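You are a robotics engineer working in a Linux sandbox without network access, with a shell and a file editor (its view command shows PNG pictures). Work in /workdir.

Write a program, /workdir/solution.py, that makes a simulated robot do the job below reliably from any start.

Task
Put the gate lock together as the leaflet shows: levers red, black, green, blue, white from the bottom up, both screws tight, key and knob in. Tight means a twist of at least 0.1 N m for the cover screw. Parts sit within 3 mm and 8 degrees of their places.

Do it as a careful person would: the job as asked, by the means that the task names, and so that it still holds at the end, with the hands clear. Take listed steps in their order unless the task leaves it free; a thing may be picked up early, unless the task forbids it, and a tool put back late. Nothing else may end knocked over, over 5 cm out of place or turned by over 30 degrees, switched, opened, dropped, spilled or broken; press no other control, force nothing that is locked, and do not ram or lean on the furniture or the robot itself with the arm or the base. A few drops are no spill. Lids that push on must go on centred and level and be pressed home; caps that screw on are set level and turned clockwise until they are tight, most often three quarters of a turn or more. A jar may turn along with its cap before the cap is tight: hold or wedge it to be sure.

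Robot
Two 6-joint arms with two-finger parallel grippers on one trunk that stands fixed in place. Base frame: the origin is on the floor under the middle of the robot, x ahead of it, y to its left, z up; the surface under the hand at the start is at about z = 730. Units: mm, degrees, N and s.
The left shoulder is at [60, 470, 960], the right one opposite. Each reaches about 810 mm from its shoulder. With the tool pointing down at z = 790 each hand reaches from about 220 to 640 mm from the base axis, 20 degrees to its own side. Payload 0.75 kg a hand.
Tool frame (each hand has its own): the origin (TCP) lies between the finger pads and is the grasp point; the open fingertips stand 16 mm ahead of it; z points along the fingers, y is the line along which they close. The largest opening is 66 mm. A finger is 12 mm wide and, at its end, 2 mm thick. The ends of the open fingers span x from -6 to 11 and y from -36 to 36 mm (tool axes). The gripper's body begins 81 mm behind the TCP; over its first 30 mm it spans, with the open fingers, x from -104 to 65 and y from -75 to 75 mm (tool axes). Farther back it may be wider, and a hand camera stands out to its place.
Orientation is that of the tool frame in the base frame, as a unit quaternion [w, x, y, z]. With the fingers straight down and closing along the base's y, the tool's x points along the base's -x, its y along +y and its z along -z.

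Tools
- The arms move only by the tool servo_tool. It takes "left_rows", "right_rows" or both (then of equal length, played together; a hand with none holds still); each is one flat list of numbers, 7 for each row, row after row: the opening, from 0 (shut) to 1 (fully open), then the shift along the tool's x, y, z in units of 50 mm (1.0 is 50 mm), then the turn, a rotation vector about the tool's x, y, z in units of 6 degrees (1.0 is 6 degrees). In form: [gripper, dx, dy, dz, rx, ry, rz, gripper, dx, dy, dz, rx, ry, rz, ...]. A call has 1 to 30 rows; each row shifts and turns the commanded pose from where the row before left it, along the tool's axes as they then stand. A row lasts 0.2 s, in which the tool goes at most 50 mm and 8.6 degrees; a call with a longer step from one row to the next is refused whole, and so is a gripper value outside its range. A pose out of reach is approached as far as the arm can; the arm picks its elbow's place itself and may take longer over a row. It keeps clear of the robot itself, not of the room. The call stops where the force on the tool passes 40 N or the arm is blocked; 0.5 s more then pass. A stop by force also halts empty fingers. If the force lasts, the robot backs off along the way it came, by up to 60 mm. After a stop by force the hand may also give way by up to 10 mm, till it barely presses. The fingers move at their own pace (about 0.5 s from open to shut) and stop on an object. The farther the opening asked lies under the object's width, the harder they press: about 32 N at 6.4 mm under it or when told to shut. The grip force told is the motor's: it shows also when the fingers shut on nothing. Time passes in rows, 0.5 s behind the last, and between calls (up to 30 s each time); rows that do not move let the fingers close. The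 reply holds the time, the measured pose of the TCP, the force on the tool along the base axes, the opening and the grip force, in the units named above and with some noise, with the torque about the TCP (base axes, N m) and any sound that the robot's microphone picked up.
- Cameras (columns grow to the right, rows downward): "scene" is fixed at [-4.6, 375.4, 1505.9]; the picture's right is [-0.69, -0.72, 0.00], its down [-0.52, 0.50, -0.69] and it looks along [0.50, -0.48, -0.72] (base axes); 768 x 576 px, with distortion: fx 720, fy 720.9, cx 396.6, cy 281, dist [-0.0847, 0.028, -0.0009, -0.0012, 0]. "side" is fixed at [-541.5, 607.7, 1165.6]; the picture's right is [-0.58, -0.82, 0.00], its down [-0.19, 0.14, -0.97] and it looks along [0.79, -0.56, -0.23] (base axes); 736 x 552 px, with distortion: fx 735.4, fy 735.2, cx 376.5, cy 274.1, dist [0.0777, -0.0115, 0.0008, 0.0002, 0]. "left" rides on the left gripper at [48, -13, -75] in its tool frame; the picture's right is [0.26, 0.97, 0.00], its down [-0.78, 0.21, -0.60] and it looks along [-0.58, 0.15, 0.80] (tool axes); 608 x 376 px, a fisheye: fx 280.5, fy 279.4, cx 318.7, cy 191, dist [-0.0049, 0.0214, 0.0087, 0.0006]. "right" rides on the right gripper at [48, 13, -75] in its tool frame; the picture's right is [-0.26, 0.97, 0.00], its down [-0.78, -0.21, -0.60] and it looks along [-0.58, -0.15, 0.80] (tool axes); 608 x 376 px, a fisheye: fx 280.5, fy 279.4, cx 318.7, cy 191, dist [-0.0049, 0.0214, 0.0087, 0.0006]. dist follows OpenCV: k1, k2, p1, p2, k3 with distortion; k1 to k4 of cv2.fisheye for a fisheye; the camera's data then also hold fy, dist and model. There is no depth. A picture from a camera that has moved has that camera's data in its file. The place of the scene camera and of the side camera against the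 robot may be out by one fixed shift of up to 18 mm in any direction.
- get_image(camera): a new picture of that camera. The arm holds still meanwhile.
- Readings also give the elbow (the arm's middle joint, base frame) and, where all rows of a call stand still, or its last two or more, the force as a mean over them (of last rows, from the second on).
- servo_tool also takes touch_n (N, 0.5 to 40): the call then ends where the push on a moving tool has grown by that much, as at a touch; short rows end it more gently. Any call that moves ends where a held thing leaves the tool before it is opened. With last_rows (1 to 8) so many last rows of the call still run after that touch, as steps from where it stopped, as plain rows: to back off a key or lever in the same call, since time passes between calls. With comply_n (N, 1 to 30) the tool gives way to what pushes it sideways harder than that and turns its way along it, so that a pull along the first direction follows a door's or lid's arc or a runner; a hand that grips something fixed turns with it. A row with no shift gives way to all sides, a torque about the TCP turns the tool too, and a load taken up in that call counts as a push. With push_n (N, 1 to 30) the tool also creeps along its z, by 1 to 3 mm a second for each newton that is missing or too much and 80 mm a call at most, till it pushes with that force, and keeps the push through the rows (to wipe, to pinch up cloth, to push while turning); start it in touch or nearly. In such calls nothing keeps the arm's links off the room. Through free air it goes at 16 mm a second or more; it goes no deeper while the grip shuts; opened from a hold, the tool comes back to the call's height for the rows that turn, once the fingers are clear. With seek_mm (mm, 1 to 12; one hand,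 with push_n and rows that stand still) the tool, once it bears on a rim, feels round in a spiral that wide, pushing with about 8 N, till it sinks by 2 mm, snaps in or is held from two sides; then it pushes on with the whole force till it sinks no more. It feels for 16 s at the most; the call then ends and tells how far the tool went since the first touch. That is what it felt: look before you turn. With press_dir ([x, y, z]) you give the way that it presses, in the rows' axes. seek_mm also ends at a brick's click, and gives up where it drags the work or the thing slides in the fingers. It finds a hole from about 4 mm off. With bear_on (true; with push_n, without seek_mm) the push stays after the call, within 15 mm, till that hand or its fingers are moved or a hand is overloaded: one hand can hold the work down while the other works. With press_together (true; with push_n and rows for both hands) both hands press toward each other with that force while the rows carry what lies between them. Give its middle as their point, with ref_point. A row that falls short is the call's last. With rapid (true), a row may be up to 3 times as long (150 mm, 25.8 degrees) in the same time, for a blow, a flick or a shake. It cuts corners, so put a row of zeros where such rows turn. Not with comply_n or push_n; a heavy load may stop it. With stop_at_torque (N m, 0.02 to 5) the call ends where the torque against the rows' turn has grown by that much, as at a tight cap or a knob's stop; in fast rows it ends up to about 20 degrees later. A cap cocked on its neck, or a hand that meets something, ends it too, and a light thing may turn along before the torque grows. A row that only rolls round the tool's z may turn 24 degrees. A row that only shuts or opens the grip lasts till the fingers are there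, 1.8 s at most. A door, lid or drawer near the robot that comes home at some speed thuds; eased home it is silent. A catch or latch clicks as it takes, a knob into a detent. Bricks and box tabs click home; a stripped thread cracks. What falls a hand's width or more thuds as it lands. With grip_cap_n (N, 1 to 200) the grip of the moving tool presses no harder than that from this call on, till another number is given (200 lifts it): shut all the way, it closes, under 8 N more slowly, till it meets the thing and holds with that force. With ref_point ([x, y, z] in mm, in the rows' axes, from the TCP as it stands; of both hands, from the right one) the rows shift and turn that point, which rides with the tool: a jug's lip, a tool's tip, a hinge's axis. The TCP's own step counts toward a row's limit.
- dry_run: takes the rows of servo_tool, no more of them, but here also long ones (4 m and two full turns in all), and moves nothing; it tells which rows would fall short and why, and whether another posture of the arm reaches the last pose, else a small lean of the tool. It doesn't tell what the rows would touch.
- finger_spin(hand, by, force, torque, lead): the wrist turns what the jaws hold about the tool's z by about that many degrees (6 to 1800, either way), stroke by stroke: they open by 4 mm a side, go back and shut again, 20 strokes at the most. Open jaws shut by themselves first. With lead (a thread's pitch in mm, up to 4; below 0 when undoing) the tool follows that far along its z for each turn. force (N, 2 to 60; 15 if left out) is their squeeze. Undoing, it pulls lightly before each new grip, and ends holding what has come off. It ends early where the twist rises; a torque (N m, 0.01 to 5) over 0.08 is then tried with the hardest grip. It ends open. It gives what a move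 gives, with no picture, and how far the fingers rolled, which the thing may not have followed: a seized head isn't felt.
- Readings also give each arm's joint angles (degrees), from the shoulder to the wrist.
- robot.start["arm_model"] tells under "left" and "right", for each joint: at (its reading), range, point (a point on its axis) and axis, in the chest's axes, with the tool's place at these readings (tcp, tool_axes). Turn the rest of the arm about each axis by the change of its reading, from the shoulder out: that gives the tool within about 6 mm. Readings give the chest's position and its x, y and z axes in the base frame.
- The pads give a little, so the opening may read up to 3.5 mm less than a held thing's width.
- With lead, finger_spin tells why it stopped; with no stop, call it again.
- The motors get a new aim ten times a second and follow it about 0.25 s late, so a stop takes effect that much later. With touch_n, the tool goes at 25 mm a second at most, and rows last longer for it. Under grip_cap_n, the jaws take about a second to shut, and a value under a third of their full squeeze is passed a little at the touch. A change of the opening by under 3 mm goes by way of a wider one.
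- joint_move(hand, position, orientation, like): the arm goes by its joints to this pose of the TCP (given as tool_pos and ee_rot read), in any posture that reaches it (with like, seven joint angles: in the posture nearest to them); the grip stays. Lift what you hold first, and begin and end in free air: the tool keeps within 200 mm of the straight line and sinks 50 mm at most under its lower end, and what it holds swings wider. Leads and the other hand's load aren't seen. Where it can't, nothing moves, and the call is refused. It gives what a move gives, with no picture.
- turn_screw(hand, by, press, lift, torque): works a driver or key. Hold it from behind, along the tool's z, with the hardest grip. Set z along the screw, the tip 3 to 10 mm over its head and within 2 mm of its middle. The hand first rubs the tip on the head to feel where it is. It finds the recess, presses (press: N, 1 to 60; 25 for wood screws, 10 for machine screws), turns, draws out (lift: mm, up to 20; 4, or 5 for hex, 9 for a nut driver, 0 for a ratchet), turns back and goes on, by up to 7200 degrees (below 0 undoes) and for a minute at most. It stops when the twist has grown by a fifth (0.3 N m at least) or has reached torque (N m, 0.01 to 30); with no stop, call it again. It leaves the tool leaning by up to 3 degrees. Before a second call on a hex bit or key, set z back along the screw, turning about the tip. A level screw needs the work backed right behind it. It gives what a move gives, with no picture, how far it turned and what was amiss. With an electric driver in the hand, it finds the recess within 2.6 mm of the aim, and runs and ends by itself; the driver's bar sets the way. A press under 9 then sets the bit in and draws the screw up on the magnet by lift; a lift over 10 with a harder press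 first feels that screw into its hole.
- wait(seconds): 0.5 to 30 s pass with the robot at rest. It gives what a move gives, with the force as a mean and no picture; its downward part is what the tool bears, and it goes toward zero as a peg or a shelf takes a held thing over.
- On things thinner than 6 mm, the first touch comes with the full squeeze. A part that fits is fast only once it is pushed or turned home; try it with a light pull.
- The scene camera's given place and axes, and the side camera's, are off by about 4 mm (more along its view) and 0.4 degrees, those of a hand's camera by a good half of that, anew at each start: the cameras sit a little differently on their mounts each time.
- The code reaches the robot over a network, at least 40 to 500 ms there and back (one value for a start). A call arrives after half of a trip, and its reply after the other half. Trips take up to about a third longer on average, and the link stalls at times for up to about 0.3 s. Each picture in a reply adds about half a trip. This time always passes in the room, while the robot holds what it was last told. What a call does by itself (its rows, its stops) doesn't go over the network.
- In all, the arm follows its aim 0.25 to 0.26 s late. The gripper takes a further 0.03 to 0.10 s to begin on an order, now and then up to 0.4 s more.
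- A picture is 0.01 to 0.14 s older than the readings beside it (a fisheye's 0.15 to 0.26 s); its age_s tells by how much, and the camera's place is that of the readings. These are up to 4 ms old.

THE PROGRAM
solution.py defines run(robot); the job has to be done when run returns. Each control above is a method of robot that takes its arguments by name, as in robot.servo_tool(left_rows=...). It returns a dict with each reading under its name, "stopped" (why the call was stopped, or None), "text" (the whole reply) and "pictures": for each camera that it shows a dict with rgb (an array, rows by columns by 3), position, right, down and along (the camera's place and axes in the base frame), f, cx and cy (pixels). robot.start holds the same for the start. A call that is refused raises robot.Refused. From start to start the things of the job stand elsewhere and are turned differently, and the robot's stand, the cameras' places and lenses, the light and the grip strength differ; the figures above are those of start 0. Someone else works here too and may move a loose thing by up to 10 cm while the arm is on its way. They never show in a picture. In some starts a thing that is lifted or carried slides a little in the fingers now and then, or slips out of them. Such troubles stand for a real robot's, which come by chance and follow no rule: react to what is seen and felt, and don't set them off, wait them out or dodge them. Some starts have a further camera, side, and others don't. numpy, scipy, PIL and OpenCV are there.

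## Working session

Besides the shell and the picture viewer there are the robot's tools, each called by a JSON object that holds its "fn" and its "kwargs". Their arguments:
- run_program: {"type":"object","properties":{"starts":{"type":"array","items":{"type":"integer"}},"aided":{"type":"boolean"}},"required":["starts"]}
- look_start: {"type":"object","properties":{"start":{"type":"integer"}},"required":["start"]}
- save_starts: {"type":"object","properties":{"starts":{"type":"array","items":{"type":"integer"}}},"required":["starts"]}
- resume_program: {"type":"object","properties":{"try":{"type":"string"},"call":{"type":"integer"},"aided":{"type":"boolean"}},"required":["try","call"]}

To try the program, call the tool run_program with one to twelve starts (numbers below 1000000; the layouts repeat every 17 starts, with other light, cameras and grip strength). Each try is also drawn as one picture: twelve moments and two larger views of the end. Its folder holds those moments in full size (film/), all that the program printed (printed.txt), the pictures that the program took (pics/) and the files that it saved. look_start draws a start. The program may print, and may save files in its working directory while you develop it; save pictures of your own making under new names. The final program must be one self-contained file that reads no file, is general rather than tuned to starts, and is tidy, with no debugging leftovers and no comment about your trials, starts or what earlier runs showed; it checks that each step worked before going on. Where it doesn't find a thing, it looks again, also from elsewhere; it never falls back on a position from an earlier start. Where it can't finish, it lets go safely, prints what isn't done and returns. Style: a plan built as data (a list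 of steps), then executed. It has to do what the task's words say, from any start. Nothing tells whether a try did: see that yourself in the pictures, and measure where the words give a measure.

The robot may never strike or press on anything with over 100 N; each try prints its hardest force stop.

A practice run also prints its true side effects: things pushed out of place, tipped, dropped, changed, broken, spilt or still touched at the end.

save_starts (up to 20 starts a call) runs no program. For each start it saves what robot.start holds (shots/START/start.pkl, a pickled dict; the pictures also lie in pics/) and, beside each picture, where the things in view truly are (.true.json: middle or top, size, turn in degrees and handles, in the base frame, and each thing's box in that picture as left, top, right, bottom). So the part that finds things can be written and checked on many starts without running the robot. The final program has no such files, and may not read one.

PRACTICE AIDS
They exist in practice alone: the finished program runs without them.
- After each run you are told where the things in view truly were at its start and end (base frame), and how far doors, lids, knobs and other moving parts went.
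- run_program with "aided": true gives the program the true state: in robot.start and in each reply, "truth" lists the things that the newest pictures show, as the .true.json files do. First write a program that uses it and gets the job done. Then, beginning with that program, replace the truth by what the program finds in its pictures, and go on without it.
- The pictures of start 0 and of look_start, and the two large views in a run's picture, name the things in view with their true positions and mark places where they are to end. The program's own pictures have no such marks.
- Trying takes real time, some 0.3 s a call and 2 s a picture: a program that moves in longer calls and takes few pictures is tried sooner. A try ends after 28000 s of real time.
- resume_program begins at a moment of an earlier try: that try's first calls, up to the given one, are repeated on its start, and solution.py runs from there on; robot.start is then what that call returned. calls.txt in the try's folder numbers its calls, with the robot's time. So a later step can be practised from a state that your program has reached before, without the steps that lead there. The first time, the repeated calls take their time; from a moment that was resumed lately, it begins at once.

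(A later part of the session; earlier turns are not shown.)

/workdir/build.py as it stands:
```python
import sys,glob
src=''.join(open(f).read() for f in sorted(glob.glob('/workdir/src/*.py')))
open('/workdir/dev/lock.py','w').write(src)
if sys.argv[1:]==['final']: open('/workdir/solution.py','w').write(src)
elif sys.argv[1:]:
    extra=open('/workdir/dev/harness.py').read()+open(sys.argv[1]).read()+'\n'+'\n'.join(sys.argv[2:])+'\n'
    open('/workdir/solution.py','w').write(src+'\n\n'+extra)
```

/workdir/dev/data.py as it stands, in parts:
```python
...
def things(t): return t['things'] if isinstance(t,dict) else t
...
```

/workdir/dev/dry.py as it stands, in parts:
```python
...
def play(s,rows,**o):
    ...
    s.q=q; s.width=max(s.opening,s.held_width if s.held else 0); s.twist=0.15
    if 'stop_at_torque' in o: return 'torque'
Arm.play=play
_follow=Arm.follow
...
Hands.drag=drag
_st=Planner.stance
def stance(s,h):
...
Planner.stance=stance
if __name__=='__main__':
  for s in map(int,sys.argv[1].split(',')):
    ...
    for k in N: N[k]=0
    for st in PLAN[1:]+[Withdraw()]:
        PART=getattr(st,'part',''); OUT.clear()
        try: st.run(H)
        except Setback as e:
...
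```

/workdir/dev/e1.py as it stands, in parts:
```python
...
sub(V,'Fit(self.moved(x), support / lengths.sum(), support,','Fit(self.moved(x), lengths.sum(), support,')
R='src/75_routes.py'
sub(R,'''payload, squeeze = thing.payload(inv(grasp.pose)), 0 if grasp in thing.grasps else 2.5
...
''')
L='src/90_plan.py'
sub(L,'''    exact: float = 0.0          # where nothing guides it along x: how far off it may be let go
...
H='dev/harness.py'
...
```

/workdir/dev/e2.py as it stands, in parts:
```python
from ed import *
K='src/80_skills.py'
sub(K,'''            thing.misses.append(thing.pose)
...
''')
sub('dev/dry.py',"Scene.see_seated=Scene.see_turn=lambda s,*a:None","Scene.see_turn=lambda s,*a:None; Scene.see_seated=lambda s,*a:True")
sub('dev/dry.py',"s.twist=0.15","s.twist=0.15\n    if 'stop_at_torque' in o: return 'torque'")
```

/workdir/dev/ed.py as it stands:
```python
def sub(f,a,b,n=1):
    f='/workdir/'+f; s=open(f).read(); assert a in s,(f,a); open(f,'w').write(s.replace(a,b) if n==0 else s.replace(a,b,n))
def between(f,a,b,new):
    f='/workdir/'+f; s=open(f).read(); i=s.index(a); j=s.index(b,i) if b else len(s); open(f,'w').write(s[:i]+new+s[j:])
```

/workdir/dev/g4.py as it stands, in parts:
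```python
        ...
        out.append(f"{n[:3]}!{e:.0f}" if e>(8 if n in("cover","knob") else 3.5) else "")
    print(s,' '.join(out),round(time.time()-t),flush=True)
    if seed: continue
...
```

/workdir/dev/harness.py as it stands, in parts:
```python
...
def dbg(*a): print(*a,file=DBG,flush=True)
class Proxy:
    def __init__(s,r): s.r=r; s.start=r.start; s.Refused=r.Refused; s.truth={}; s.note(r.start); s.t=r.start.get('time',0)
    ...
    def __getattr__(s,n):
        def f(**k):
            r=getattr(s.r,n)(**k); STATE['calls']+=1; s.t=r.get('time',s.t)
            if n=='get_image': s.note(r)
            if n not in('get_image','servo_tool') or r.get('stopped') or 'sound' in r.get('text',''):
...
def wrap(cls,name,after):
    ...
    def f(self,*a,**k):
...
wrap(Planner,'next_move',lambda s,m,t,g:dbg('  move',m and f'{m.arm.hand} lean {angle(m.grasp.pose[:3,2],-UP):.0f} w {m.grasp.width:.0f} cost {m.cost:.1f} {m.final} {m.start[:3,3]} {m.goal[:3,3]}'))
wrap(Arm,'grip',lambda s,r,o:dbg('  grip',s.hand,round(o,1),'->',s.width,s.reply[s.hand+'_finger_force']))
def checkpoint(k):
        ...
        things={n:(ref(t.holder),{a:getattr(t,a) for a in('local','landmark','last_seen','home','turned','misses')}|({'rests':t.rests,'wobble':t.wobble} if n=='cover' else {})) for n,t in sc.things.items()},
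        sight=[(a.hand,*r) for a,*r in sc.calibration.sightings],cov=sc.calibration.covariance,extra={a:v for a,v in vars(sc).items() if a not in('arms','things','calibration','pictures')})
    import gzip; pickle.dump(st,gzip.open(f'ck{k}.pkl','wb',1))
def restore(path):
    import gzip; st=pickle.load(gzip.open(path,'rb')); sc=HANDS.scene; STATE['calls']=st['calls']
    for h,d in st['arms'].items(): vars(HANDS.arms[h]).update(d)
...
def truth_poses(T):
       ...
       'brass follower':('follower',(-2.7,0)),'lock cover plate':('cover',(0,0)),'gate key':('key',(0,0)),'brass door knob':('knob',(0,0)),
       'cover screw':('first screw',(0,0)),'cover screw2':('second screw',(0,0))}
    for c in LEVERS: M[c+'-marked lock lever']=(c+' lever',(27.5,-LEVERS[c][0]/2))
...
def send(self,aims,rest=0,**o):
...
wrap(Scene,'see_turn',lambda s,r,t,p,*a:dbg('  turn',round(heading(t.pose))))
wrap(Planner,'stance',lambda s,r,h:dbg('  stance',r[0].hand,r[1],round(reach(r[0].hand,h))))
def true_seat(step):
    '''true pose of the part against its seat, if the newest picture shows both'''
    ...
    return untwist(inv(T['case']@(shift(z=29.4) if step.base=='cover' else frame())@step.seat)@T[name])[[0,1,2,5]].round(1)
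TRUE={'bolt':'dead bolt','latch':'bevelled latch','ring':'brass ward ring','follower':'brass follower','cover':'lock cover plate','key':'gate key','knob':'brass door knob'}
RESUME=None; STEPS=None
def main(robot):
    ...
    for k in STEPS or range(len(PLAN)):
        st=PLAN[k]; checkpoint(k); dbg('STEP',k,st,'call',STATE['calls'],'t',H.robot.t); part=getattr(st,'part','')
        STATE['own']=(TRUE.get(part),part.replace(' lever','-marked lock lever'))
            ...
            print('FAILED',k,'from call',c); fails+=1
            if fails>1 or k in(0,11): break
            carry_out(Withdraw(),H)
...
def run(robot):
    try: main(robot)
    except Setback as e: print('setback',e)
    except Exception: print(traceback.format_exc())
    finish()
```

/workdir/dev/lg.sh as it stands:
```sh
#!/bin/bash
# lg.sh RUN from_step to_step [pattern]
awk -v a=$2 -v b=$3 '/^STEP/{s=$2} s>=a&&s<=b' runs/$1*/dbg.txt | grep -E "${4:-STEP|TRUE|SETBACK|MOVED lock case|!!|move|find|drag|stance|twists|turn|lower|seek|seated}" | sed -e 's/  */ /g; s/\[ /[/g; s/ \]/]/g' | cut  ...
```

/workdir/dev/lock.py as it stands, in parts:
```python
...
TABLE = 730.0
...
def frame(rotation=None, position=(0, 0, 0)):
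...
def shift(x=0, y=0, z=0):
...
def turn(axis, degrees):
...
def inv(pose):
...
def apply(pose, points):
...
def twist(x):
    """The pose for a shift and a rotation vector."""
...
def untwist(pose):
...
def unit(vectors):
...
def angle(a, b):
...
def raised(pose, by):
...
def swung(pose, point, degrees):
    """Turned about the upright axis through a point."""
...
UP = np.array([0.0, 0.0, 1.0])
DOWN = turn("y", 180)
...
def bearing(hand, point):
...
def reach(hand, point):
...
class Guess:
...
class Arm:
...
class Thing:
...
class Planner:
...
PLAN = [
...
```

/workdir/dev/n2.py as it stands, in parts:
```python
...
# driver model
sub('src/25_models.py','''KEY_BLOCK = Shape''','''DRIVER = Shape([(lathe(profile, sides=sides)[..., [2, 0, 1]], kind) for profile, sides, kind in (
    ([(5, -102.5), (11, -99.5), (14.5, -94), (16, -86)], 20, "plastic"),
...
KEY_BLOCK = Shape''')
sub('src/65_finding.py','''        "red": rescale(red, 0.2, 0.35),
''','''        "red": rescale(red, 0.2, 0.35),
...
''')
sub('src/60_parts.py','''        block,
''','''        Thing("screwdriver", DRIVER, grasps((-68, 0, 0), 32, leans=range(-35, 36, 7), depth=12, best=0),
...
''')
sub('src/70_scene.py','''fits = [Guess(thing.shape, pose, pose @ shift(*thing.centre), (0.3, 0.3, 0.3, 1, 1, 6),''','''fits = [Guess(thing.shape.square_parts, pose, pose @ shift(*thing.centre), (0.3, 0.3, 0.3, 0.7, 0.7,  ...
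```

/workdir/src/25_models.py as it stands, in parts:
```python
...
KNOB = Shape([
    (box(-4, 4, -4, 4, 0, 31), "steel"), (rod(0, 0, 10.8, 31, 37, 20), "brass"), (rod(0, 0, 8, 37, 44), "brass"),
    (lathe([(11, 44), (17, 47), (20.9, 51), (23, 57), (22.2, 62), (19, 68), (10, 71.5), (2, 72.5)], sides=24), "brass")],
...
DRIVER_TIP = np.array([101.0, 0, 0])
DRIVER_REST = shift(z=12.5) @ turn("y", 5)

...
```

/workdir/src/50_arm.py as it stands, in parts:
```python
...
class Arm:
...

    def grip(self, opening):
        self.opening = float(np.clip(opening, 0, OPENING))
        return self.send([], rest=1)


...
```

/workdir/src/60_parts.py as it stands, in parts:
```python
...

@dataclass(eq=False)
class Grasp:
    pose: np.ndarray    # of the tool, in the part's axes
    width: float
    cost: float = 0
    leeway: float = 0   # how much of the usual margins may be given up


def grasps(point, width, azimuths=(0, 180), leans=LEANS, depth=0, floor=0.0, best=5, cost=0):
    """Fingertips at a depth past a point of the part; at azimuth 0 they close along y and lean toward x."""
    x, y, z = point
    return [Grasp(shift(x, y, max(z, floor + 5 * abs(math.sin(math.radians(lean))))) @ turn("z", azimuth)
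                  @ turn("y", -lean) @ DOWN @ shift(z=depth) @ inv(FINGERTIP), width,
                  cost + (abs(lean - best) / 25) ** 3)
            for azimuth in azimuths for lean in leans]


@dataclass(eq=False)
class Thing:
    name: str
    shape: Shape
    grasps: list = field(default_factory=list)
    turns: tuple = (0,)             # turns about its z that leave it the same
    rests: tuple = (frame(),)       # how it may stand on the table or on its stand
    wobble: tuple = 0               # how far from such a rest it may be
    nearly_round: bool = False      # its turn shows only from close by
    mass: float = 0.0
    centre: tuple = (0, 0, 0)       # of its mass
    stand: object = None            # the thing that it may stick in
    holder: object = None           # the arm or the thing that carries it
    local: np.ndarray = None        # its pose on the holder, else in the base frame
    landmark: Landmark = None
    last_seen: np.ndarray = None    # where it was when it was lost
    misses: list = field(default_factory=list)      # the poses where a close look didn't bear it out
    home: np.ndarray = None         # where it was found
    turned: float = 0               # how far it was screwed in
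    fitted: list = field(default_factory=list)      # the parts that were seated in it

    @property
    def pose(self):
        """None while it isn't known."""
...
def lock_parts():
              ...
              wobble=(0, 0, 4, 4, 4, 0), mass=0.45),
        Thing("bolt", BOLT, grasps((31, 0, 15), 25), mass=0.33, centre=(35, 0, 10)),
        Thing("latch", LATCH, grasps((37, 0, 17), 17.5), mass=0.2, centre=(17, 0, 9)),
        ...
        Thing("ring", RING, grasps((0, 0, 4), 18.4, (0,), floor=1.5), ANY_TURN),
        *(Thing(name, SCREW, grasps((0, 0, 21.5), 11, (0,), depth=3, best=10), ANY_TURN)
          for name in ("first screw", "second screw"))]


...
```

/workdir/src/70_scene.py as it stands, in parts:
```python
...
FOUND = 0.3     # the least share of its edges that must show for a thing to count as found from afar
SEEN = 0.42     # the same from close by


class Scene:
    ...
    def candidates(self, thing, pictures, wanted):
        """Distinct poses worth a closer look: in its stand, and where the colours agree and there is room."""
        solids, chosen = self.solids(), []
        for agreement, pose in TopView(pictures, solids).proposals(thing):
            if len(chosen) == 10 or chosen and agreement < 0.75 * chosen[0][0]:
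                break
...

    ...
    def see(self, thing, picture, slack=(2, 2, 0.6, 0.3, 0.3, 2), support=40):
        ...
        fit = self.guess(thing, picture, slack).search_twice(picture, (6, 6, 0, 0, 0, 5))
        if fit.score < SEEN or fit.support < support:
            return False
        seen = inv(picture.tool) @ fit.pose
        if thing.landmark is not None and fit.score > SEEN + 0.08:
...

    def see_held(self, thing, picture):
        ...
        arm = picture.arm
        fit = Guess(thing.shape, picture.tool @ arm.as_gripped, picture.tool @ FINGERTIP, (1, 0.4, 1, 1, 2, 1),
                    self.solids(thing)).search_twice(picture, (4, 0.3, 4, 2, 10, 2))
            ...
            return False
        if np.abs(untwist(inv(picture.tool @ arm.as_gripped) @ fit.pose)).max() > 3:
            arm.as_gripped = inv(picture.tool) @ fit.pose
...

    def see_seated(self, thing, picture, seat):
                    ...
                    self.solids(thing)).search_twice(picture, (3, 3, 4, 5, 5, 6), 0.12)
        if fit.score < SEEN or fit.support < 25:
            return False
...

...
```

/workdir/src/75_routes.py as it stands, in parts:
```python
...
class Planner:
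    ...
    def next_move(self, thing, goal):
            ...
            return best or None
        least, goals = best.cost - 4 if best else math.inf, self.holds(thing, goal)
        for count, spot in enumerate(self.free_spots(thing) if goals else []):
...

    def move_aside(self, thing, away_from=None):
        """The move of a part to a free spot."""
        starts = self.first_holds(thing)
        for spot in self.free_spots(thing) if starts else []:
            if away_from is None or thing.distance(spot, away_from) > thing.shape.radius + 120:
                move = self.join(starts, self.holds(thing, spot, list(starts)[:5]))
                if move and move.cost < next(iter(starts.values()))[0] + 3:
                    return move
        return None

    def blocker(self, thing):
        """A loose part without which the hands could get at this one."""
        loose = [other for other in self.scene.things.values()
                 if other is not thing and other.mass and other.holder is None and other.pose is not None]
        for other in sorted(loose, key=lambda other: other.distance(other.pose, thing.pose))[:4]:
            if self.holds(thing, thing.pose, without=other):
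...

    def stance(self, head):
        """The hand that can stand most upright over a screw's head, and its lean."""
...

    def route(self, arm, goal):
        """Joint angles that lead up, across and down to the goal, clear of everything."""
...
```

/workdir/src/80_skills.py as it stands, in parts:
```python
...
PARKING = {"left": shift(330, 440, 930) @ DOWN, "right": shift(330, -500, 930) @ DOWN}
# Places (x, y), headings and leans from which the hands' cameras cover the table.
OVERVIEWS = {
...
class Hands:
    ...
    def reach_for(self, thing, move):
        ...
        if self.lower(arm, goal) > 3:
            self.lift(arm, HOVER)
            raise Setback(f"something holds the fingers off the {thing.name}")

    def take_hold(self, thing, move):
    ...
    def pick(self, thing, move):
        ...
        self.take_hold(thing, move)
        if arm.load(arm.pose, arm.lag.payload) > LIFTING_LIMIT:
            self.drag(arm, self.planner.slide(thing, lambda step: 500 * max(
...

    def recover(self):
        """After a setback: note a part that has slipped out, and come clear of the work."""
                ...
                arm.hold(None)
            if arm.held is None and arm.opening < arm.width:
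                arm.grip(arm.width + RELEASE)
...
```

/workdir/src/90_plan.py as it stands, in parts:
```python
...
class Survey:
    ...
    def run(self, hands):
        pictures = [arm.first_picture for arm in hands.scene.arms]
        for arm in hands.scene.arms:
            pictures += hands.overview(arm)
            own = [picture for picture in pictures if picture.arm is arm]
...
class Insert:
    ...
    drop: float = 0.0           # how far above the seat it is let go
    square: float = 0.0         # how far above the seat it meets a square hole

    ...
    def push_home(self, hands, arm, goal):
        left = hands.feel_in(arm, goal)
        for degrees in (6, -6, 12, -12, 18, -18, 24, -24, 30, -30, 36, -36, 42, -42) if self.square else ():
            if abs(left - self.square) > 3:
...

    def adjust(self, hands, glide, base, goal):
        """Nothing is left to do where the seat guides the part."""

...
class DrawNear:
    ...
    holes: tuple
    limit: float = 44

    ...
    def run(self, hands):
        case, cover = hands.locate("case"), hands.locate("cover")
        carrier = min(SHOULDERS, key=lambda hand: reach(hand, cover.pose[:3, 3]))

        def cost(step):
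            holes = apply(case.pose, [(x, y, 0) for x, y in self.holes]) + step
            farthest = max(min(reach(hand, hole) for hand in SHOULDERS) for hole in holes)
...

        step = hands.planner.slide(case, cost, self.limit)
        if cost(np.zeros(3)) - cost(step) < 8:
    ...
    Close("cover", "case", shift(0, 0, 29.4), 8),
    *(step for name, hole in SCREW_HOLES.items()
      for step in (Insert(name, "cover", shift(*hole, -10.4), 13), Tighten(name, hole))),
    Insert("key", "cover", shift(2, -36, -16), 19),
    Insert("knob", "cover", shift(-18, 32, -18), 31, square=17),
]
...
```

```bash
cd /workdir/dev; cat > n4.py <<'E'
from ed import *
sub('src/25_models.py','box(-4, 4, -4, 4, 0, 31)','box(-3.7, 3.7, -3.7, 3.7, -0.6, 31)')
sub('src/60_parts.py','grasps((31, 0, 15), 25)','grasps((27.5, 0, 17), 25)')
sub('src/50_arm.py','''    def grip(self, opening):
        self.opening = float(np.clip(opening, 0, OPENING))
        return self.send([], rest=1)
''','''    def grip(self, opening, **options):
        self.opening = float(np.clip(opening, 0, OPENING))
        return self.send([], rest=1, **options)

    def turn_screw(self, **options):
        self.read(self.robot.turn_screw(hand=self.hand, **options))
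        self.guess_aim()
        return self.reply["text"]
''')
# scene
sub('src/70_scene.py','''        if fit.score < SEEN or fit.support < support:
            return False
''','''        jumped = thing.distance(fit.pose, thing.pose) > 6
        if fit.score < thing.plainness * (SURE if jumped else SEEN) or fit.support < support:
            return False
''')
sub('src/70_scene.py','''SEEN = 0.42     # the same from close by
''','''SEEN = 0.42     # the same from close by
SURE = 0.65     # the same where it isn't quite where it was expected
''')
between('src/70_scene.py','''        fit = Guess(thing.shape, picture.tool @ arm.as_gripped''','''        if np.abs(untwist''','''        sway = np.repeat([1, np.clip(40 / thing.shape.radius, 1, 2.5)], 3)
        fit = Guess(thing.shape, picture.tool @ arm.as_gripped, picture.tool @ FINGERTIP, sway * (1, 0.4, 1, 1, 2, 1),
                    self.solids(thing)).search_twice(picture, (4, 0.3, 4, 2, 10, 2))
        if fit.score < thing.plainness * SEEN:
            return False
''')
sub('src/70_scene.py','if fit.score < SEEN or fit.support < 25:','if fit.score < thing.plainness * SEEN or fit.support < 25:')
sub('src/60_parts.py','''    mass: float = 0.0
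''','''    plainness: float = 1.0          # how well its edges show, against those of other things
    mass: float = 0.0
''')
sub('src/60_parts.py','depth=3, best=10), ANY_TURN)','depth=3, best=10), ANY_TURN, plainness=0.6)')
# planner
between('src/75_routes.py','''        least, goals = best.cost - 4''','''    def move_aside''','''        goals = self.holds(thing, goal)
        spots = self.free_spots(thing) if goals else []
        if best:
            return self.by_way_of(thing, spots[:60], starts, goals, 5, best.cost - 4) or best
        return self.by_way_of(thing, spots, starts, goals, 5) or self.by_way_of(thing, spots, starts, goals, None)

    def by_way_of(self, thing, spots, starts, goals, choices, least=math.inf):
        """The move to the spot from which the part is best taken on, with so many of the best holds at each end."""
        best, chances = None, 60
        for spot in spots:
            first = self.join(starts, self.holds(thing, spot, list(starts)[:choices]))
            second = first and self.join(self.holds(thing, spot, list(goals)[:choices]), goals)
            if second and first.cost + second.cost < least:
                best, least = first, first.cost + second.cost
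            chances -= best is not None
            if not chances:
                break
        return best

''')
between('src/75_routes.py','''    def move_aside''','''    def blocker''','''    def move_aside(self, thing, away_from=None):
        """The move of a part to a free spot."""
        starts = self.first_holds(thing)
        spots = [spot for spot in (self.free_spots(thing) if starts else [])
                 if away_from is None or thing.distance(spot, away_from) > thing.shape.radius + 60]
        moves = (self.join(starts, self.holds(thing, spot, list(starts))) for spot in spots)
        return min(itertools.islice(filter(None, moves), 8), key=lambda move: move.cost, default=None)

''')
sub('src/75_routes.py','if other is not thing and other.mass and other.holder is None and other.pose is not None]',
 'if other is not thing and other.mass and other.holder is None and other.pose is not None\n                 and other.shape is not DRIVER]')
between('src/75_routes.py','    def stance(','    def route(','''    def driver_arm(self):
        """The arm that is best placed to raise the screwdriver and to work on the case."""
        case, driver = self.scene.things["case"], self.scene.things["screwdriver"]
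        return min(self.scene.arms, key=lambda arm: reach(arm.hand, case.pose[:3, 3])
                   + reach(arm.hand, apply(driver.home, DRIVER_TIP)))

    @staticmethod
    def over_screw(arm, head, tip):
        """The hand's pose with the screwdriver's tip on a screw's head, as upright as the arm's reach allows."""
        for lean in range(13):
            pose = shift(*head) @ turn("z", bearing(arm.hand, head)) @ turn("y", -lean) @ DOWN @ shift(*-tip)
            if arm.joints(raised(pose, 12))[2] > 27:
                return pose
        raise Setback("the screw is out of reach")

    @staticmethod
    def swing(tool, tip, length):
        """Poses of the hand that raise a lying screwdriver about its tip, till it stands along the tool's z."""
        lying, standing = apply(inv(tool), tip) - PADS, np.array([-PADS[0], 0, length])
        lean = untwist(inv(tool) @ frame(np.c_[np.cross(UP, tool[:3, 1]), tool[:3, 1], -UP]))[3:]
        return [shift(*tip) @ frame(tool[:3, :3]) @ twist(np.r_[0, 0, 0, k * lean])
                @ shift(*-PADS - (length - 3 * k) * unit((1 - k) * unit(lying) + k * unit(standing)))
                for k in np.linspace(0, 1, 13)]

''')
sub('src/50_arm.py','''LIFTING_LIMIT''','''PADS = np.array([3.8, 0, 4])       # where the pads meet the screwdriver's handle
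LIFTING_LIMIT''')
# skills
sub('src/80_skills.py','''            self.lift(arm, HOVER)
            raise Setback(f"the fingers missed''','''            self.lift(arm, HOVER)
            thing.lose()
            raise Setback(f"the fingers missed''')
sub('src/80_skills.py','arm.opening < arm.width:','arm.opening < arm.width - 2:')
sub('src/80_skills.py','''    def recover(self):''','''    # The screwdriver

    def raise_driver(self):
        """Get the screwdriver to stand along the tool's z: it turns in a light grip while its tip stays on the table."""
        driver = self.locate("screwdriver")
        if driver.holder is None:
            holds = self.planner.holds(driver, driver.pose, itertools.product([self.planner.driver_arm()], driver.grasps))
            move = self.planner.join(holds, holds)
            if move is None:
                raise Setback("the hands can't get at the screwdriver")
            self.take_hold(driver, move)
            arm, tip = move.arm, apply(driver.local, DRIVER_TIP)
            self.lying = arm.pose, driver.pose
            length = np.linalg.norm(tip - PADS)
            arm.grip(0, grip_cap_n=LIGHT_GRIP)
            self.check(arm.line(*self.planner.swing(arm.pose, apply(driver.pose, DRIVER_TIP), length), pace=15, rest=1,
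                                free=False))
            arm.grip(0, grip_cap_n=200)
            swing = np.degrees(np.arctan2(PADS[0] - tip[0], tip[2] - PADS[2]) - PADS[0] / length)
            driver.local = shift(*PADS) @ turn("y", swing) @ shift(*-PADS) @ driver.local
            arm.hold(driver, arm.held_width)
            self.lift(arm, 30)
            self.look_at_held(arm)
        return driver

    def lay_driver(self):
        """Set the screwdriver's tip where it lay, and lower the handle in a light grip."""
        driver = self.scene.things["screwdriver"]
        arm, (tool, pose) = driver.holder, self.lying
        tip = apply(driver.local, DRIVER_TIP)
        path = self.planner.swing(tool, apply(pose, DRIVER_TIP), np.linalg.norm(tip - PADS))[::-1]
        self.travel(arm, raised(path[0], 20))
        self.check(arm.line(raised(path[0], 8)))
        arm.grip(0, grip_cap_n=LIGHT_GRIP)
        self.check(arm.line(*path[:-1], raised(path[-1], 5), pace=15, rest=1, free=False))
        self.lower(arm, path[-1])
        self.let_go(arm, pose)
        arm.grip(arm.opening, grip_cap_n=200)
        self.expect(driver, arm.look(), (8, 8, 1, 0.3, 1, 4))

    def recover(self):''')
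sub('src/80_skills.py','''# Places (x, y)''','''LIGHT_GRIP = 3      # in newtons; the screwdriver can turn in it
# Places (x, y)''')
# plan
sub('src/90_plan.py','''    square: float = 0.0 ''','''    loose: float = 2.2          # how far it may stop short of that
    square: float = 0.0 ''')
between('src/90_plan.py','''        for degrees in (6, -6''','''    def adjust(self, hands, glide, base, goal):
        """Nothing''','''        for degrees in (9, -9, 18, -18, 27, -27) if self.square else ():
            if abs(left - self.square) > 3:
                break
            turned = swung(goal, (goal @ arm.held.local)[:3, 3], degrees)
            hands.check(arm.line(raised(arm.pose, 3), raised(turned, left + 3), free=False))
            left = hands.lower(arm, turned)
            if left < self.loose:
                hands.check(arm.line(raised(goal, left), free=False))
        return left < self.loose

''')
sub('src/90_plan.py','31, square=17)','31, loose=6, square=18)')
between('src/90_plan.py','''@dataclass
class Tighten''','''@dataclass
class Withdraw''','''@dataclass
class Tighten:
    """Drive a screw down till it is tight."""
    part: str
    hole: tuple
    TIGHT = 0.25

    def __str__(self):
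        return f"tighten the {self.part}"

    def run(self, hands):
        cover, screw = hands.locate("cover"), hands.scene.things[self.part]
        driver = hands.raise_driver()
        arm = driver.holder

        def goal():
            return hands.planner.over_screw(arm, apply(screw.pose, (0, 0, 24)), apply(driver.local, DRIVER_TIP))

        glide = Glide(arm, goal(), driver.local @ shift(*DRIVER_TIP))
        hands.travel(arm, glide.above(goal(), 28))
        hands.expect(cover, hands.look_at_held(arm))
        hands.approach(glide, goal(), (21, 15))
        hands.expect(cover, hands.look_at_held(arm))
        hands.approach(glide, goal(), (10, 5))
        hands.scene.see(cover, hands.look_at_held(arm))
        dbg('  tip', apply(driver.local, DRIVER_TIP), glide.offset(goal()), angle(arm.pose[:3, 2], -UP), arm.q)
        for _ in range(CALLS_PER_SCREW):
            arm.turn_screw(by=2600, press=10, lift=4, torque=self.TIGHT)
            hands.scene.see_held(driver, arm.look())
            dbg('  tip', apply(driver.local, DRIVER_TIP), glide.offset(goal()), angle(arm.pose[:3, 2], -UP), arm.q, arm.twist)
        hands.lift(arm, 25)


CALLS_PER_SCREW = 1


@dataclass
class PutBack:
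    """Lay the screwdriver where it was."""

    def __str__(self):
        return "put the screwdriver back"

    def run(self, hands):
        if hands.scene.things["screwdriver"].holder:
            hands.lay_driver()


''')
sub('src/90_plan.py','''        for arm in hands.scene.arms:
            move = arm.held and''','''        PutBack().run(hands)
        for arm in hands.scene.arms:
            move = arm.held and''')
between('src/90_plan.py','''    *(step for name, hole''','''    Insert("key"''','''    *(Insert(name, "cover", shift(*hole, -10.4), 13) for name, hole in SCREW_HOLES.items()),
    *(Tighten(name, hole) for name, hole in SCREW_HOLES.items()),
    PutBack(),
''')
between('src/90_plan.py','''        def cost(step):
            holes''','''        step = hands.planner.slide''','''        hand = hands.planner.driver_arm().hand

        def cost(step):
            holes = apply(case.pose, [(x, y, 0) for x, y in self.holes]) + step
            return (max(560, *(reach(hand, hole) for hole in holes))
                    + max(550, reach(carrier, apply(case.pose, (-18, 32, 0)) + step)))

''')
sub('src/90_plan.py','limit: float = 44','limit: float = 100')
sub('src/90_plan.py','case, cover = hands.locate("case"), hands.locate("cover")','case, cover, _ = map(hands.locate, ("case", "cover", "screwdriver"))')
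# harness
sub('dev/harness.py','''wrap(Planner,'stance',lambda s,r,h:dbg('  stance',r[0].hand,r[1],round(reach(r[0].hand,h))))\n''','')
sub('dev/harness.py',"wrap(Arm,'grip',lambda s,r,o:","wrap(Arm,'grip',lambda s,r,o,**k:")
sub('dev/harness.py',"""        def f(**k):
""","""        def f(**k):
            if time.time()-T0>60*LIMIT or os.path.exists('/workdir/STOP'): raise Timeout()
""")
sub('dev/harness.py',"class Proxy:","T0=time.time(); LIMIT=40\nclass Timeout(BaseException): pass\nclass Proxy:")
sub('dev/harness.py',"    except Setback as e: print('setback',e)\n","    except Setback as e: print('setback',e)\n    except Timeout: print('TIMEOUT',STATE['calls'])\n")
sub('dev/harness.py',"if fails>1 or k in(0,11): break","if fails>=FAILS or k in(0,11): break")
sub('dev/harness.py',"RESUME=None; STEPS=None","RESUME=None; STEPS=None; FAILS=1")
sub('dev/harness.py',"'t',H.robot.t); part","'t',H.robot.t,'wall',round(time.time()-T0)); part")
sub('dev/harness.py',"'cover screw':('first screw',(0,0))","'screwdriver':('screwdriver',(0,0)),'cover screw':('first screw',(0,0))")
sub('dev/harness.py',"cov=sc.calibration.covariance,","cov=sc.calibration.covariance,lying=getattr(HANDS,'lying',None),")
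sub('dev/harness.py',"STATE['calls']=st['calls']","STATE['calls']=st['calls']; HANDS.lying=st.get('lying')")
sub('dev/harness.py',"if isinstance(st,X)" if 0 else "'knob':'brass door knob'}","'knob':'brass door knob'}")
sub('dev/g4.py',"    print(s,' '.join(out)","    dr=sc.things['screwdriver'].pose; out.append(str(dr if dr is None else untwist(inv(G)@dr).round()))\n    print(s,' '.join(out)")
E
python3 n4.py; cd ..; python3 build.py; cd dev; export OMP_NUM_THREADS=1; (python3 g4.py 0,1,2,3,4,5,6,7,8 0 >o1 2>&1 &  python3 g4.py 9,10,11,12,13,14,15,16 0 > o2 2>&1; wait); cat o1 o2
```

```text
0                 [294.  11. 742.   3.   3. -98.] 72
/workdir/dev/lock.py:1214: RuntimeWarning: overflow encountered in multiply
  return CELL * (cv2.distanceTransform((~taken).astype(np.uint8), cv2.DIST_L2, 3) - 0.5)
1                 [ 249. -107.  741.    4.    4.  -95.] 55
2                 [ 319. -234.  742.    3.    3.  -99.] 63
3                 [ 264. -208.  742.    3.    3. -104.] 59
4                 [321.  -9. 742.   2.   2. -82.] 50
5                 [271. -94. 742.   4.   4. -96.] 39
6                 [ 289. -105.  741.    3.    3.  -91.] 42
7                 [286. -65. 743.   3.   3. -89.] 38
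8             fol!7    [341. -88. 742.   3.   3. -94.] 37
/workdir/dev/lock.py:1214: RuntimeWarning: overflow encountered in multiply
  return CELL * (cv2.distanceTransform((~taken).astype(np.uint8), cv2.DIST_L2, 3) - 0.5)
9                 [ 313. -136.  742.    3.    3.  -95.] 67
10                 [272. -91. 742.   3.   4. -82.] 60
11              rin!99   [306. -94. 743.   3.   3. -83.] 71
12                 [325. -37. 742.   3.   3. -94.] 60
13                 [304. -26. 741.   3.   2. -96.] 51
14                 [310. -44. 741.   3.   3. -95.] 39
15                 [ 298. -129.  742.    3.    3.  -88.] 38
16                 [ 298. -118.  742.    3.    4.  -86.] 39
```

```bash
cd /workdir/dev; cat > n5.py <<'E'
from ed import *
sub('src/65_finding.py','return CELL * (cv2.distanceTransform((~taken).astype(np.uint8), cv2.DIST_L2, 3) - 0.5)','return CELL * (cv2.distanceTransform((~taken).astype(np.uint8), cv2.DIST_L2, 3).clip(0, 500) - 0.5)')
sub('src/70_scene.py','''        solids, chosen = self.solids(), []
        for agreement, pose in TopView(pictures, solids).proposals(thing):
''','''        top, chosen = TABLE + thing.shape.corners[:, 2].max(), []
        solids = [(shape, pose) for shape, pose in self.solids() if pose[2, 3] < top]
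        for agreement, pose in TopView(pictures, self.solids()).proposals(thing):
''')
sub('src/25_models.py','shift(z=12.5) @ turn("y", 5)','shift(z=12) @ turn("y", 4.6)')
between('dev/dry.py','_st=Planner.stance',"if __name__",'''_st=Planner.over_screw
def over(a,h,t):
    r=_st(a,h,t); OUT.append(f'{a.hand[0]}{angle(r[:3,2],-UP):.0f}@{reach(a.hand,h):.0f}'); return r
Planner.over_screw=staticmethod(over)
Arm.turn_screw=lambda s,**k:''
lock.dbg=lambda *a:None
''')
sub('dev/dry.py',"    if 'stop_at_torque' in o: return 'torque'\n","")
sub('dev/dry.py',"    for st in PLAN[1:]+[Withdraw()]:","    for st in PLAN[1:]+[Withdraw()]:\n        if len(sys.argv)>2 and PLAN.index(st) in range(1,10) if st in PLAN else 0:\n            SC.things[st.part].put(SC.things[st.base].pose@st.seat,SC.things[st.base]); continue")
E
python3 n5.py; cd ..; python3 build.py; cd dev; export OMP_NUM_THREADS=1; (python3 g4.py 11 0; python3 dry.py 11,0,1,2,3,4,5,6 q >o1 2>&1 ) &  python3 dry.py 7,8,9,10,12,13,14,15,16 q > o2 2>&1; wait; cat o1 o2
```

```text
11                 [306. -94. 743.   3.   3. -83.] 46
11 Dr:drag24 cov:r0/2 fir:r7/1 sec:l42/6 Ti:r0@560 Ti:r0@405 Pu: key:r14/1 kno:r21/1 Wi: {'calls': 133, 'rows': 458, 'looks': 38} 4
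0 Dr:drag12 cov:r0/8>drag12 fir:r21/2 sec:r14/1 Ti:r9@621 Ti:r0@468 Pu: key:r28/2 kno:r14/2 Wi: {'calls': 132, 'rows': 387, 'looks': 38} 4
1 Dr:drag56 cov:r0/2 fir:r21/2 sec:r7/1 Ti:r0@558 Ti:r0@401 Pu: key:r28/2 kno:r28/2 Wi: {'calls': 131, 'rows': 380, 'looks': 38} 3
2 Dr: cov:r0/2 fir:r35/3 sec:r14/2 Ti:r0@519 Ti:r0@385 Pu: key:r14/1 kno:r14/1 Wi: {'calls': 122, 'rows': 403, 'looks': 36} 3
3 Dr: cov:r0/1 fir:r49/7 sec:r0/1 Ti:r0@501 Ti:r0@344 Pu: key:r7/1 kno:r14/1 Wi: {'calls': 122, 'rows': 397, 'looks': 36} 3
4 Dr:drag97 cov:r10/3 fir:l21/2 sec:r28/3 Ti:r3@584 Ti:r0@432 Pu: key:l49/6>r7/1 kno:r42/2 Wi: {'calls': 149, 'rows': 593, 'looks': 41} 4
5 Dr: cov:r0/2 fir:l21/2 sec:r7/1 Ti:r0@556 Ti:r0@403 Pu: key:r21/2 kno:r21/1 Wi: {'calls': 124, 'rows': 440, 'looks': 36} 3
6 Dr:drag60 cov:r14/2 fir:l28/3 sec:l35/5 Ti:r0@559 Ti:r0@400 Pu: key:r42/4 kno:r42/3 Wi: {'calls': 133, 'rows': 505, 'looks': 38} 3
7 Dr:drag56 cov:r0/2 fir:r14/1 sec:l14/1>r7/1 Ti:r0@558 Ti:r0@411 Pu: key:r42/4 kno:r42/2 Wi: {'calls': 147, 'rows': 555, 'looks': 41} 22
8 Dr:drag44 cov:r21/7>drag44 fir:l42/6 sec:r28/3 Ti:r0@558 Ti:r0@413 Pu: key:r28/2 kno:r42/3>drag16 Wi: {'calls': 135, 'rows': 500, 'looks': 38} 3
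9 Dr: cov:r0/2 fir:r14/1 sec:l42/5>r0/1 Ti:r0@526 Ti:r0@378 Pu: key:r21/2 kno:r21/2 Wi: {'calls': 138, 'rows': 483, 'looks': 39} 15
10 Dr: cov:r0/2 fir:r28/2 sec:r35/4 Ti:r0@541 Ti:r0@384 Pu: key:r7/1 kno:r14/1 Wi: {'calls': 122, 'rows': 406, 'looks': 36} 2
12 Dr:drag28 cov:r14/3 fir:r14/1 sec:knob@r42/3>r28/3 Ti:r4@590 Ti:r0@434 Pu: key:r21/2 kno:r42/3 Wi: {'calls': 145, 'rows': 467, 'looks': 41} 3
13 Dr:drag20 cov:r14/4>drag24 fir:r21/2 sec:l21/1>r0/1 Ti:r0@558 Ti:r0@429 Pu: key:r35/3 kno:r21/1 Wi: {'calls': 148, 'rows': 480, 'looks': 41} 14
14 Dr:drag48 cov:r7/4 fir:l21/2 sec:l42/5 Ti:r2@576 Ti:r0@419 Pu: key:r21/1 kno:r21/1 Wi: {'calls': 133, 'rows': 467, 'looks': 38} 2
15 Dr:drag36 cov:r0/2 fir:r14/1 sec:l21/2>r7/1 Ti:r0@560 Ti:r0@417 Pu: key:r42/4 kno:r35/3 Wi: {'calls': 147, 'rows': 536, 'looks': 41} 15
16 Dr: cov:r0/2 fir:r7/1 sec:r7/1 Ti:r0@532 Ti:r0@388 Pu: key:r21/2 kno:r21/1 Wi: {'calls': 122, 'rows': 358, 'looks': 36} 3
```

```bash
cd /workdir; python3 build.py dev/x0.py "STEPS=[0,9,10,11,12,13,14,15,16,17,18]" "LIMIT=20"; python3 -c "import ast;ast.parse(open('solution.py').read())"
```

```text
(no output)
```

{"fn": "run_program", "kwargs": {"starts": [70,69,72], "aided": true}}

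```text
start 70: the program ran to its end; ended at 437 s after 191 calls; force stops 0; side effects: none; picture: runs/047_start70/film.png
truly, at the start (base frame, mm): lock case middle [452.0, -247.0, 748.0], turned -85.0 degrees; dead bolt middle [414.0, -476.0, 742.0], turned -87.0 degrees; brass ward ring middle [482.0, -25.0, 734.0], turned 95.0 degrees; red-marked lock lever middle [499.0, 45.0, 746.0], turned -92.0 degrees; black-marked lock lever middle [345.0, 51.0, 746.0], turned -92.0 degrees; green-marked lock lever middle [552.0, 43.0, 746.0], turned -92.0 degrees; blue-marked lock lever middle [396.0, 49.0, 746.0], turned -92.0 degrees; white-marked lock lever middle [446.0, 47.0, 746.0], turned -92.0 degrees; bevelled latch middle [331.0, -428.0, 742.0], turned -70.0 degrees; brass follower middle [580.0, 161.0, 743.0], turned 154.0 degrees; lock cover plate middle [541.0, -464.0, 751.0], turned 89.0 degrees; gate key middle [575.0, -180.0, 779.0], turned -90.0 degrees; brass door knob middle [469.0, -94.0, 767.0], turned 91.0 degrees; cover screw middle [300.0, 173.0, 742.0], turned -153.0 degrees; cover screw middle [652.0, -315.0, 742.0], turned -19.0 degrees; cross screwdriver middle [319.0, -235.0, 745.0], turned -99.0 degrees
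truly, at the end (base frame, mm): lock case middle [452.0, -247.0, 748.0], turned -85.0 degrees; dead bolt middle [414.0, -476.0, 742.0], turned -87.0 degrees; brass ward ring middle [482.0, -25.0, 734.0], turned 95.0 degrees; red-marked lock lever middle [499.0, 45.0, 746.0], turned -92.0 degrees; black-marked lock lever middle [345.0, 51.0, 746.0], turned -92.0 degrees; green-marked lock lever middle [552.0, 43.0, 746.0], turned -92.0 degrees; blue-marked lock lever middle [396.0, 49.0, 746.0], turned -92.0 degrees; white-marked lock lever middle [446.0, 47.0, 746.0], turned -92.0 degrees; bevelled latch middle [331.0, -428.0, 742.0], turned -70.0 degrees; brass follower middle [482.0, -223.0, 747.0], turned -85.0 degrees; lock cover plate middle [452.0, -246.0, 767.0], turned -86.0 degrees; gate key middle [575.0, -180.0, 779.0], turned -90.0 degrees; brass door knob middle [469.0, -94.0, 767.0], turned 91.0 degrees; cover screw middle [296.0, 219.0, 734.0], turned -152.0 degrees; cover screw middle [652.0, -315.0, 742.0], turned -19.0 degrees; cover rest middle [563.0, -483.0, 737.0], turned -90.0 degrees
put the first screw in: the fingers missed the first screw
put the first screw in: the first screw isn't where it was
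put the first screw in: the first screw isn't where it was
put the first screw in: the first screw isn't where it was
put the first screw in: the first screw is nowhere to be seen
FAILED 12 from call 87
end 190 431.9
cpu 117 MB 385

start 69: the program ran to its end; ended at 270 s after 158 calls; force stops 0; side effects: none; picture: runs/047_start69/film.png
truly, at the start (base frame, mm): lock case middle [408.0, -64.0, 748.0], turned -86.0 degrees; dead bolt middle [362.0, -250.0, 742.0], turned 89.0 degrees; brass ward ring middle [570.0, 152.0, 734.0], turned 164.0 degrees; red-marked lock lever middle [447.0, 190.0, 746.0], turned -90.0 degrees; black-marked lock lever middle [293.0, 190.0, 746.0], turned -90.0 degrees; green-marked lock lever middle [500.0, 190.0, 746.0], turned -90.0 degrees; blue-marked lock lever middle [344.0, 190.0, 746.0], turned -90.0 degrees; white-marked lock lever middle [394.0, 190.0, 746.0], turned -90.0 degrees; bevelled latch middle [276.0, -320.0, 742.0], turned 64.0 degrees; brass follower middle [427.0, 281.0, 743.0], turned 91.0 degrees; lock cover plate middle [517.0, -306.0, 751.0], turned -88.0 degrees; gate key middle [527.0, -33.0, 779.0], turned -92.0 degrees; brass door knob middle [556.0, -79.0, 767.0], turned 178.0 degrees; cover screw middle [269.0, 35.0, 742.0], turned -116.0 degrees; cover screw middle [254.0, 125.0, 742.0], turned -74.0 degrees; lever rest middle [395.0, 190.0, 737.0], turned -90.0 degrees
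truly, at the end (base frame, mm): lock case middle [355.0, -83.0, 748.0], turned -87.0 degrees; dead bolt middle [362.0, -250.0, 742.0], turned 89.0 degrees; brass ward ring middle [570.0, 152.0, 734.0], turned 164.0 degrees; red-marked lock lever middle [447.0, 190.0, 746.0], turned -90.0 degrees; black-marked lock lever middle [293.0, 190.0, 746.0], turned -90.0 degrees; green-marked lock lever middle [500.0, 190.0, 746.0], turned -90.0 degrees; blue-marked lock lever middle [344.0, 190.0, 746.0], turned -90.0 degrees; white-marked lock lever middle [394.0, 190.0, 746.0], turned -90.0 degrees; bevelled latch middle [276.0, -320.0, 742.0], turned 64.0 degrees; brass follower middle [386.0, -60.0, 747.0], turned -87.0 degrees; lock cover plate middle [356.0, -83.0, 767.0], turned -87.0 degrees; gate key middle [527.0, -33.0, 779.0], turned -92.0 degrees; brass door knob middle [556.0, -79.0, 767.0], turned 178.0 degrees; cover screw middle [315.0, -151.0, 761.0], turned -121.0 degrees; cover screw middle [395.0, -13.0, 761.0], turned -56.0 degrees; lever rest middle [395.0, 190.0, 737.0], turned -90.0 degrees
tighten the first screw: the screw is out of reach
tighten the first screw: the screw is out of reach
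tighten the first screw: the screw is out of reach
tighten the first screw: the screw is out of reach
tighten the first screw: the screw is out of reach
FAILED 14 from call 132
end 145 246.9
cpu 59 MB 288

start 72: the program ran to its end; ended at 271 s after 172 calls; force stops 0; side effects: none; picture: runs/047_start72/film.png
truly, at the start (base frame, mm): lock case middle [442.0, -16.0, 748.0], turned -85.0 degrees; dead bolt middle [363.0, -167.0, 742.0], turned 177.0 degrees; brass ward ring middle [556.0, 271.0, 734.0], turned -39.0 degrees; red-marked lock lever middle [446.0, 219.0, 746.0], turned -91.0 degrees; black-marked lock lever middle [292.0, 220.0, 746.0], turned -91.0 degrees; green-marked lock lever middle [498.0, 218.0, 746.0], turned -91.0 degrees; blue-marked lock lever middle [343.0, 220.0, 746.0], turned -91.0 degrees; white-marked lock lever middle [393.0, 219.0, 746.0], turned -91.0 degrees; bevelled latch middle [365.0, -352.0, 742.0], turned 124.0 degrees; brass follower middle [493.0, 140.0, 743.0], turned 26.0 degrees; lock cover plate middle [515.0, -363.0, 747.0], turned -90.0 degrees; gate key middle [593.0, 29.0, 779.0], turned -84.0 degrees; brass door knob middle [615.0, -136.0, 767.0], turned -107.0 degrees; cover screw middle [362.0, 122.0, 742.0], turned -18.0 degrees; cover screw middle [543.0, 323.0, 742.0], turned -88.0 degrees; lever rest middle [394.0, 220.0, 737.0], turned -91.0 degrees
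truly, at the end (base frame, mm): lock case middle [407.0, -53.0, 748.0], turned -85.0 degrees; dead bolt middle [363.0, -167.0, 742.0], turned 177.0 degrees; brass ward ring middle [556.0, 271.0, 734.0], turned -39.0 degrees; red-marked lock lever middle [446.0, 219.0, 746.0], turned -91.0 degrees; black-marked lock lever middle [292.0, 220.0, 746.0], turned -91.0 degrees; green-marked lock lever middle [498.0, 218.0, 746.0], turned -91.0 degrees; blue-marked lock lever middle [343.0, 220.0, 746.0], turned -91.0 degrees; white-marked lock lever middle [393.0, 219.0, 746.0], turned -91.0 degrees; bevelled latch middle [365.0, -352.0, 742.0], turned 124.0 degrees; brass follower middle [438.0, -29.0, 747.0], turned -85.0 degrees; lock cover plate middle [407.0, -52.0, 767.0], turned -85.0 degrees; gate key middle [593.0, 29.0, 779.0], turned -84.0 degrees; brass door knob middle [615.0, -136.0, 767.0], turned -107.0 degrees; cover screw middle [444.0, 19.0, 761.0], turned -14.0 degrees; cover screw middle [370.0, -122.0, 761.0], turned -82.0 degrees; lever rest middle [394.0, 220.0, 737.0], turned -91.0 degrees
tighten the first screw: the screwdriver isn't where it was
tighten the first screw: the screwdriver doesn't show between the fingers
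tighten the first screw: the screwdriver doesn't show between the fingers
tighten the first screw: the screwdriver doesn't show between the fingers
tighten the first screw: the screwdriver doesn't show between the fingers
FAILED 14 from call 131
end 159 248.5
cpu 62 MB 289
```

```bash
cd /workdir; dev/lg.sh 047_start70 12 12 '.' | head -40; for r in 69 72; do echo == $r; dev/lg.sh 047_start$r 10 10 'drag'; dev/lg.sh 047_start$r 14 17 '.' | head -60; done
```

```text
STEP 12 put the first screw in call 87 t 173.9 wall 259
 move right lean 35 w 11 cost 3.4 True [300.49 172.06 730.09] [489.9 -176.45 748.38]
 #36 c89 SCREW 0.73/100 [-2.8 -1.87 -0.24 -0.01 0.01 -0.03]
 #37 c89 SCREW 0.73/100 [-2.98 -1.85 -0.09 -0. 0.02 -0.08]
 approach 5 [-0.76 -0.62 0.18] [0.06 -0.14 -0.05]
 lower [-0.11 -0.24 0.73] [-1.6 -3.9 0.5]
 reach [-0.11 -0.24 0.73]
 grip right 0 -> 0.1 24.1
 grip right 16 -> 16.0 0.0
 SETBACK 96 the fingers missed the first screw
 find first screw True [297.1 219.78 729.99 -0. -0. 0.01]
 move left lean 0 w 11 cost 1.2 False [297.1 219.78 729.99] [295. 25. 730.]
 #38 c106 SCREW 0.38/31 [-6.97 2.32 -0.14 -0.01 -0.01 -0.02]
 #39 c106 SCREW 0.38/31 [-7.2 2.43 -0.13 -0.01 -0.01 0.05]
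 SETBACK 106 the first screw isn't where it was
 find first screw True [295.75 222.09 729.99 0. -0. -0.03]
 move left lean 0 w 11 cost 1.2 False [295.75 222.09 729.99] [295. 25. 730.]
 #40 c115 SCREW 0.36/28 [-4.73 2.13 -0.13 -0.01 -0.01 0.04]
 #41 c115 SCREW 0.39/30 [-4.92 2.08 -0.1 -0.01 -0.01 0.18]
 SETBACK 115 the first screw isn't where it was
 find first screw True [244.08 201.02 730.08 -0. -0. -0.02]
 move right lean 35 w 11 cost 3.9 True [244.08 201.02 730.08] [489.9 -176.45 748.38]
 #42 c125 SCREW 0.27/37 [-3.86 7.83 -0.45 -0.03 -0.01 -0.01]
 #43 c125 SCREW 0.29/39 [-6.06 7.84 -0.12 0.01 -0. -0.08]
 SETBACK 125 the first screw isn't where it was
 find first screw False False
 find first screw False False
 find first screw False False
 find first screw False False
 find first screw False False
 find first screw False False
 find first screw False False
 find first screw False False
 SETBACK 190 the first screw is nowhere to be seen
 TRUE 12 first screw []
== 69
 drag [-62.17 -16.66 0.] [297.05 -101.71 764.35] [5.4 3.9 -3.7]
STEP 14 tighten the first screw call 132 t 227.8 wall 321
 #66 c134 DRIVER 0.46/237 [1.93 -0.52 0.6 0. 0.28 0.54]
 #67 c134 DRIVER 0.47/242 [2. -0.56 0.68 0. 0.3 0.52]
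 approach 5 [0.34 2.65 0.99] [0.23 -0.03 -0.33]
 lower [0.5 0.6 -0.2] [0.5 -0.1 -0.2]
 reach [0.5 0.6 -0.2]
 grip right 0 -> 31.7 29.0
 grip right 0 -> 32.6 4.8
 grip right 0 -> 30.9 27.0
 MOVED cross screwdriver [250.0, -108.0, 745.0] [238.0, -251.0, 864.0] -95.0 -96.0
 #68 c145 DRIVER 0.14/69 [0.61 -0.2 -0.08 -0.31 -0.9 0.02]
 #69 c145 DRIVER 0.49/311 [5.84 -0.09 4.19 -0.23 33.76 0.11]
 SETBACK 145 the screw is out of reach
 SETBACK 145 the screw is out of reach
 SETBACK 145 the screw is out of reach
 SETBACK 145 the screw is out of reach
 SETBACK 145 the screw is out of reach
 TRUE 14 first screw [array([65.8, -43.5, 31. , -121.]), array([-67.8, 43.6, 31. , -56.])]
 grip right 0 -> 31.9 4.5
 lower [0.61 1.9 0.27] [-1.1 -1.2 7.6]
 grip right 42 -> 41.5 0.0
 grip right 42.0 -> 41.5 0.1
 MOVED cross screwdriver [238.0, -251.0, 864.0] [253.0, -102.0, 745.0] -96.0 -96.0
 #70 c157 DRIVER 0.54/255 [-5.03 1.86 0.27 -0. -0.03 -1.39]
 #71 c157 DRIVER 0.54/257 [-4.97 1.86 0.3 -0. 0.01 -1.38]
== 72
 drag [-36.98 -36.98 0.] [352.51 -99.69 765.04] [5.1 5.7 -4.4]
STEP 14 tighten the first screw call 131 t 200.4 wall 303
 #66 c134 DRIVER 0.41/199 [-1. 1.82 0.15 -0. -0.03 0.25]
 #67 c134 DRIVER 0.45/212 [0.84 1.27 0.71 0. 0.43 0.16]
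 SETBACK 134 the screwdriver isn't where it was
 find screwdriver True [321.26 -9.7 741.86 2.15 2.37 -82.48]
 #68 c143 DRIVER 0.52/208 [1.1 0.81 0.89 -0.01 0.46 1.]
 #69 c143 DRIVER 0.52/209 [1.16 0.8 0.91 -0.01 0.48 0.99]
 approach 5 [0.37 -0.93 -1.1] [0. 0.02 -0.11]
 lower [-0.6 -0.55 -0.57] [-1.9 -4.2 1.1]
 reach [-0.6 -0.55 -0.57]
 grip right 0 -> 32.1 28.7
 grip right 0 -> 32.8 5.4
 grip right 0 -> 31.0 26.9
 MOVED cross screwdriver [320.0, -9.0, 745.0] [345.0, -154.0, 864.0] -82.0 -82.0
 #70 c153 DRIVER 0.12/63 [-0.3 -0.06 -0.47 -0.1 0.94 0.05]
 #71 c153 DRIVER 0.24/163 [2.3 0.22 3.85 -0.91 22.95 0.18]
 SETBACK 153 the screwdriver doesn't show between the fingers
 MOVED cross screwdriver [345.0, -154.0, 864.0] [404.0, -31.0, 895.0] -82.0 -124.0
 #72 c155 DRIVER 0.15/81 [-0.14 -0.08 -0.43 -0.06 0.72 0.06]
 #73 c155 DRIVER 0.23/156 [1.96 0.12 5.97 -0.84 23.21 0.56]
 SETBACK 155 the screwdriver doesn't show between the fingers
 MOVED cross screwdriver [404.0, -31.0, 895.0] [401.0, -28.0, 897.0] -124.0 -123.0
 #74 c157 DRIVER 0.14/78 [-0.3 -0.08 -0.01 0. 0.55 0.07]
 #75 c157 DRIVER 0.23/153 [2.43 0.13 7.23 -0.81 22.36 0.47]
 SETBACK 157 the screwdriver doesn't show between the fingers
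 #76 c159 DRIVER 0.15/78 [-0.21 -0.06 -0.29 -0.18 0.18 0.06]
 #77 c159 DRIVER 0.24/160 [1.98 0.15 5.26 -0.96 23.32 0.46]
 SETBACK 159 the screwdriver doesn't show between the fingers
 TRUE 14 first screw [array([-68.5, 43.1, 31. , -14.]), array([65.5, -42.9, 31. , -82.])]
 grip right 0 -> 31.7 4.4
 lower [0.04 0.19 0.21] [-1.8 -1.6 1.8]
 grip right 42 -> 41.4 0.0
 grip right 42.0 -> 41.4 0.0
 MOVED cross screwdriver [401.0, -29.0, 897.0] [325.0, -9.0, 745.0] -124.0 -81.0
 #78 c171 DRIVER 0.47/219 [0.85 3.91 0.44 0. 0.52 -0.22]
 #79 c171 DRIVER 0.47/220 [0.77 3.96 0.41 0. 0.47 -0.19]
```

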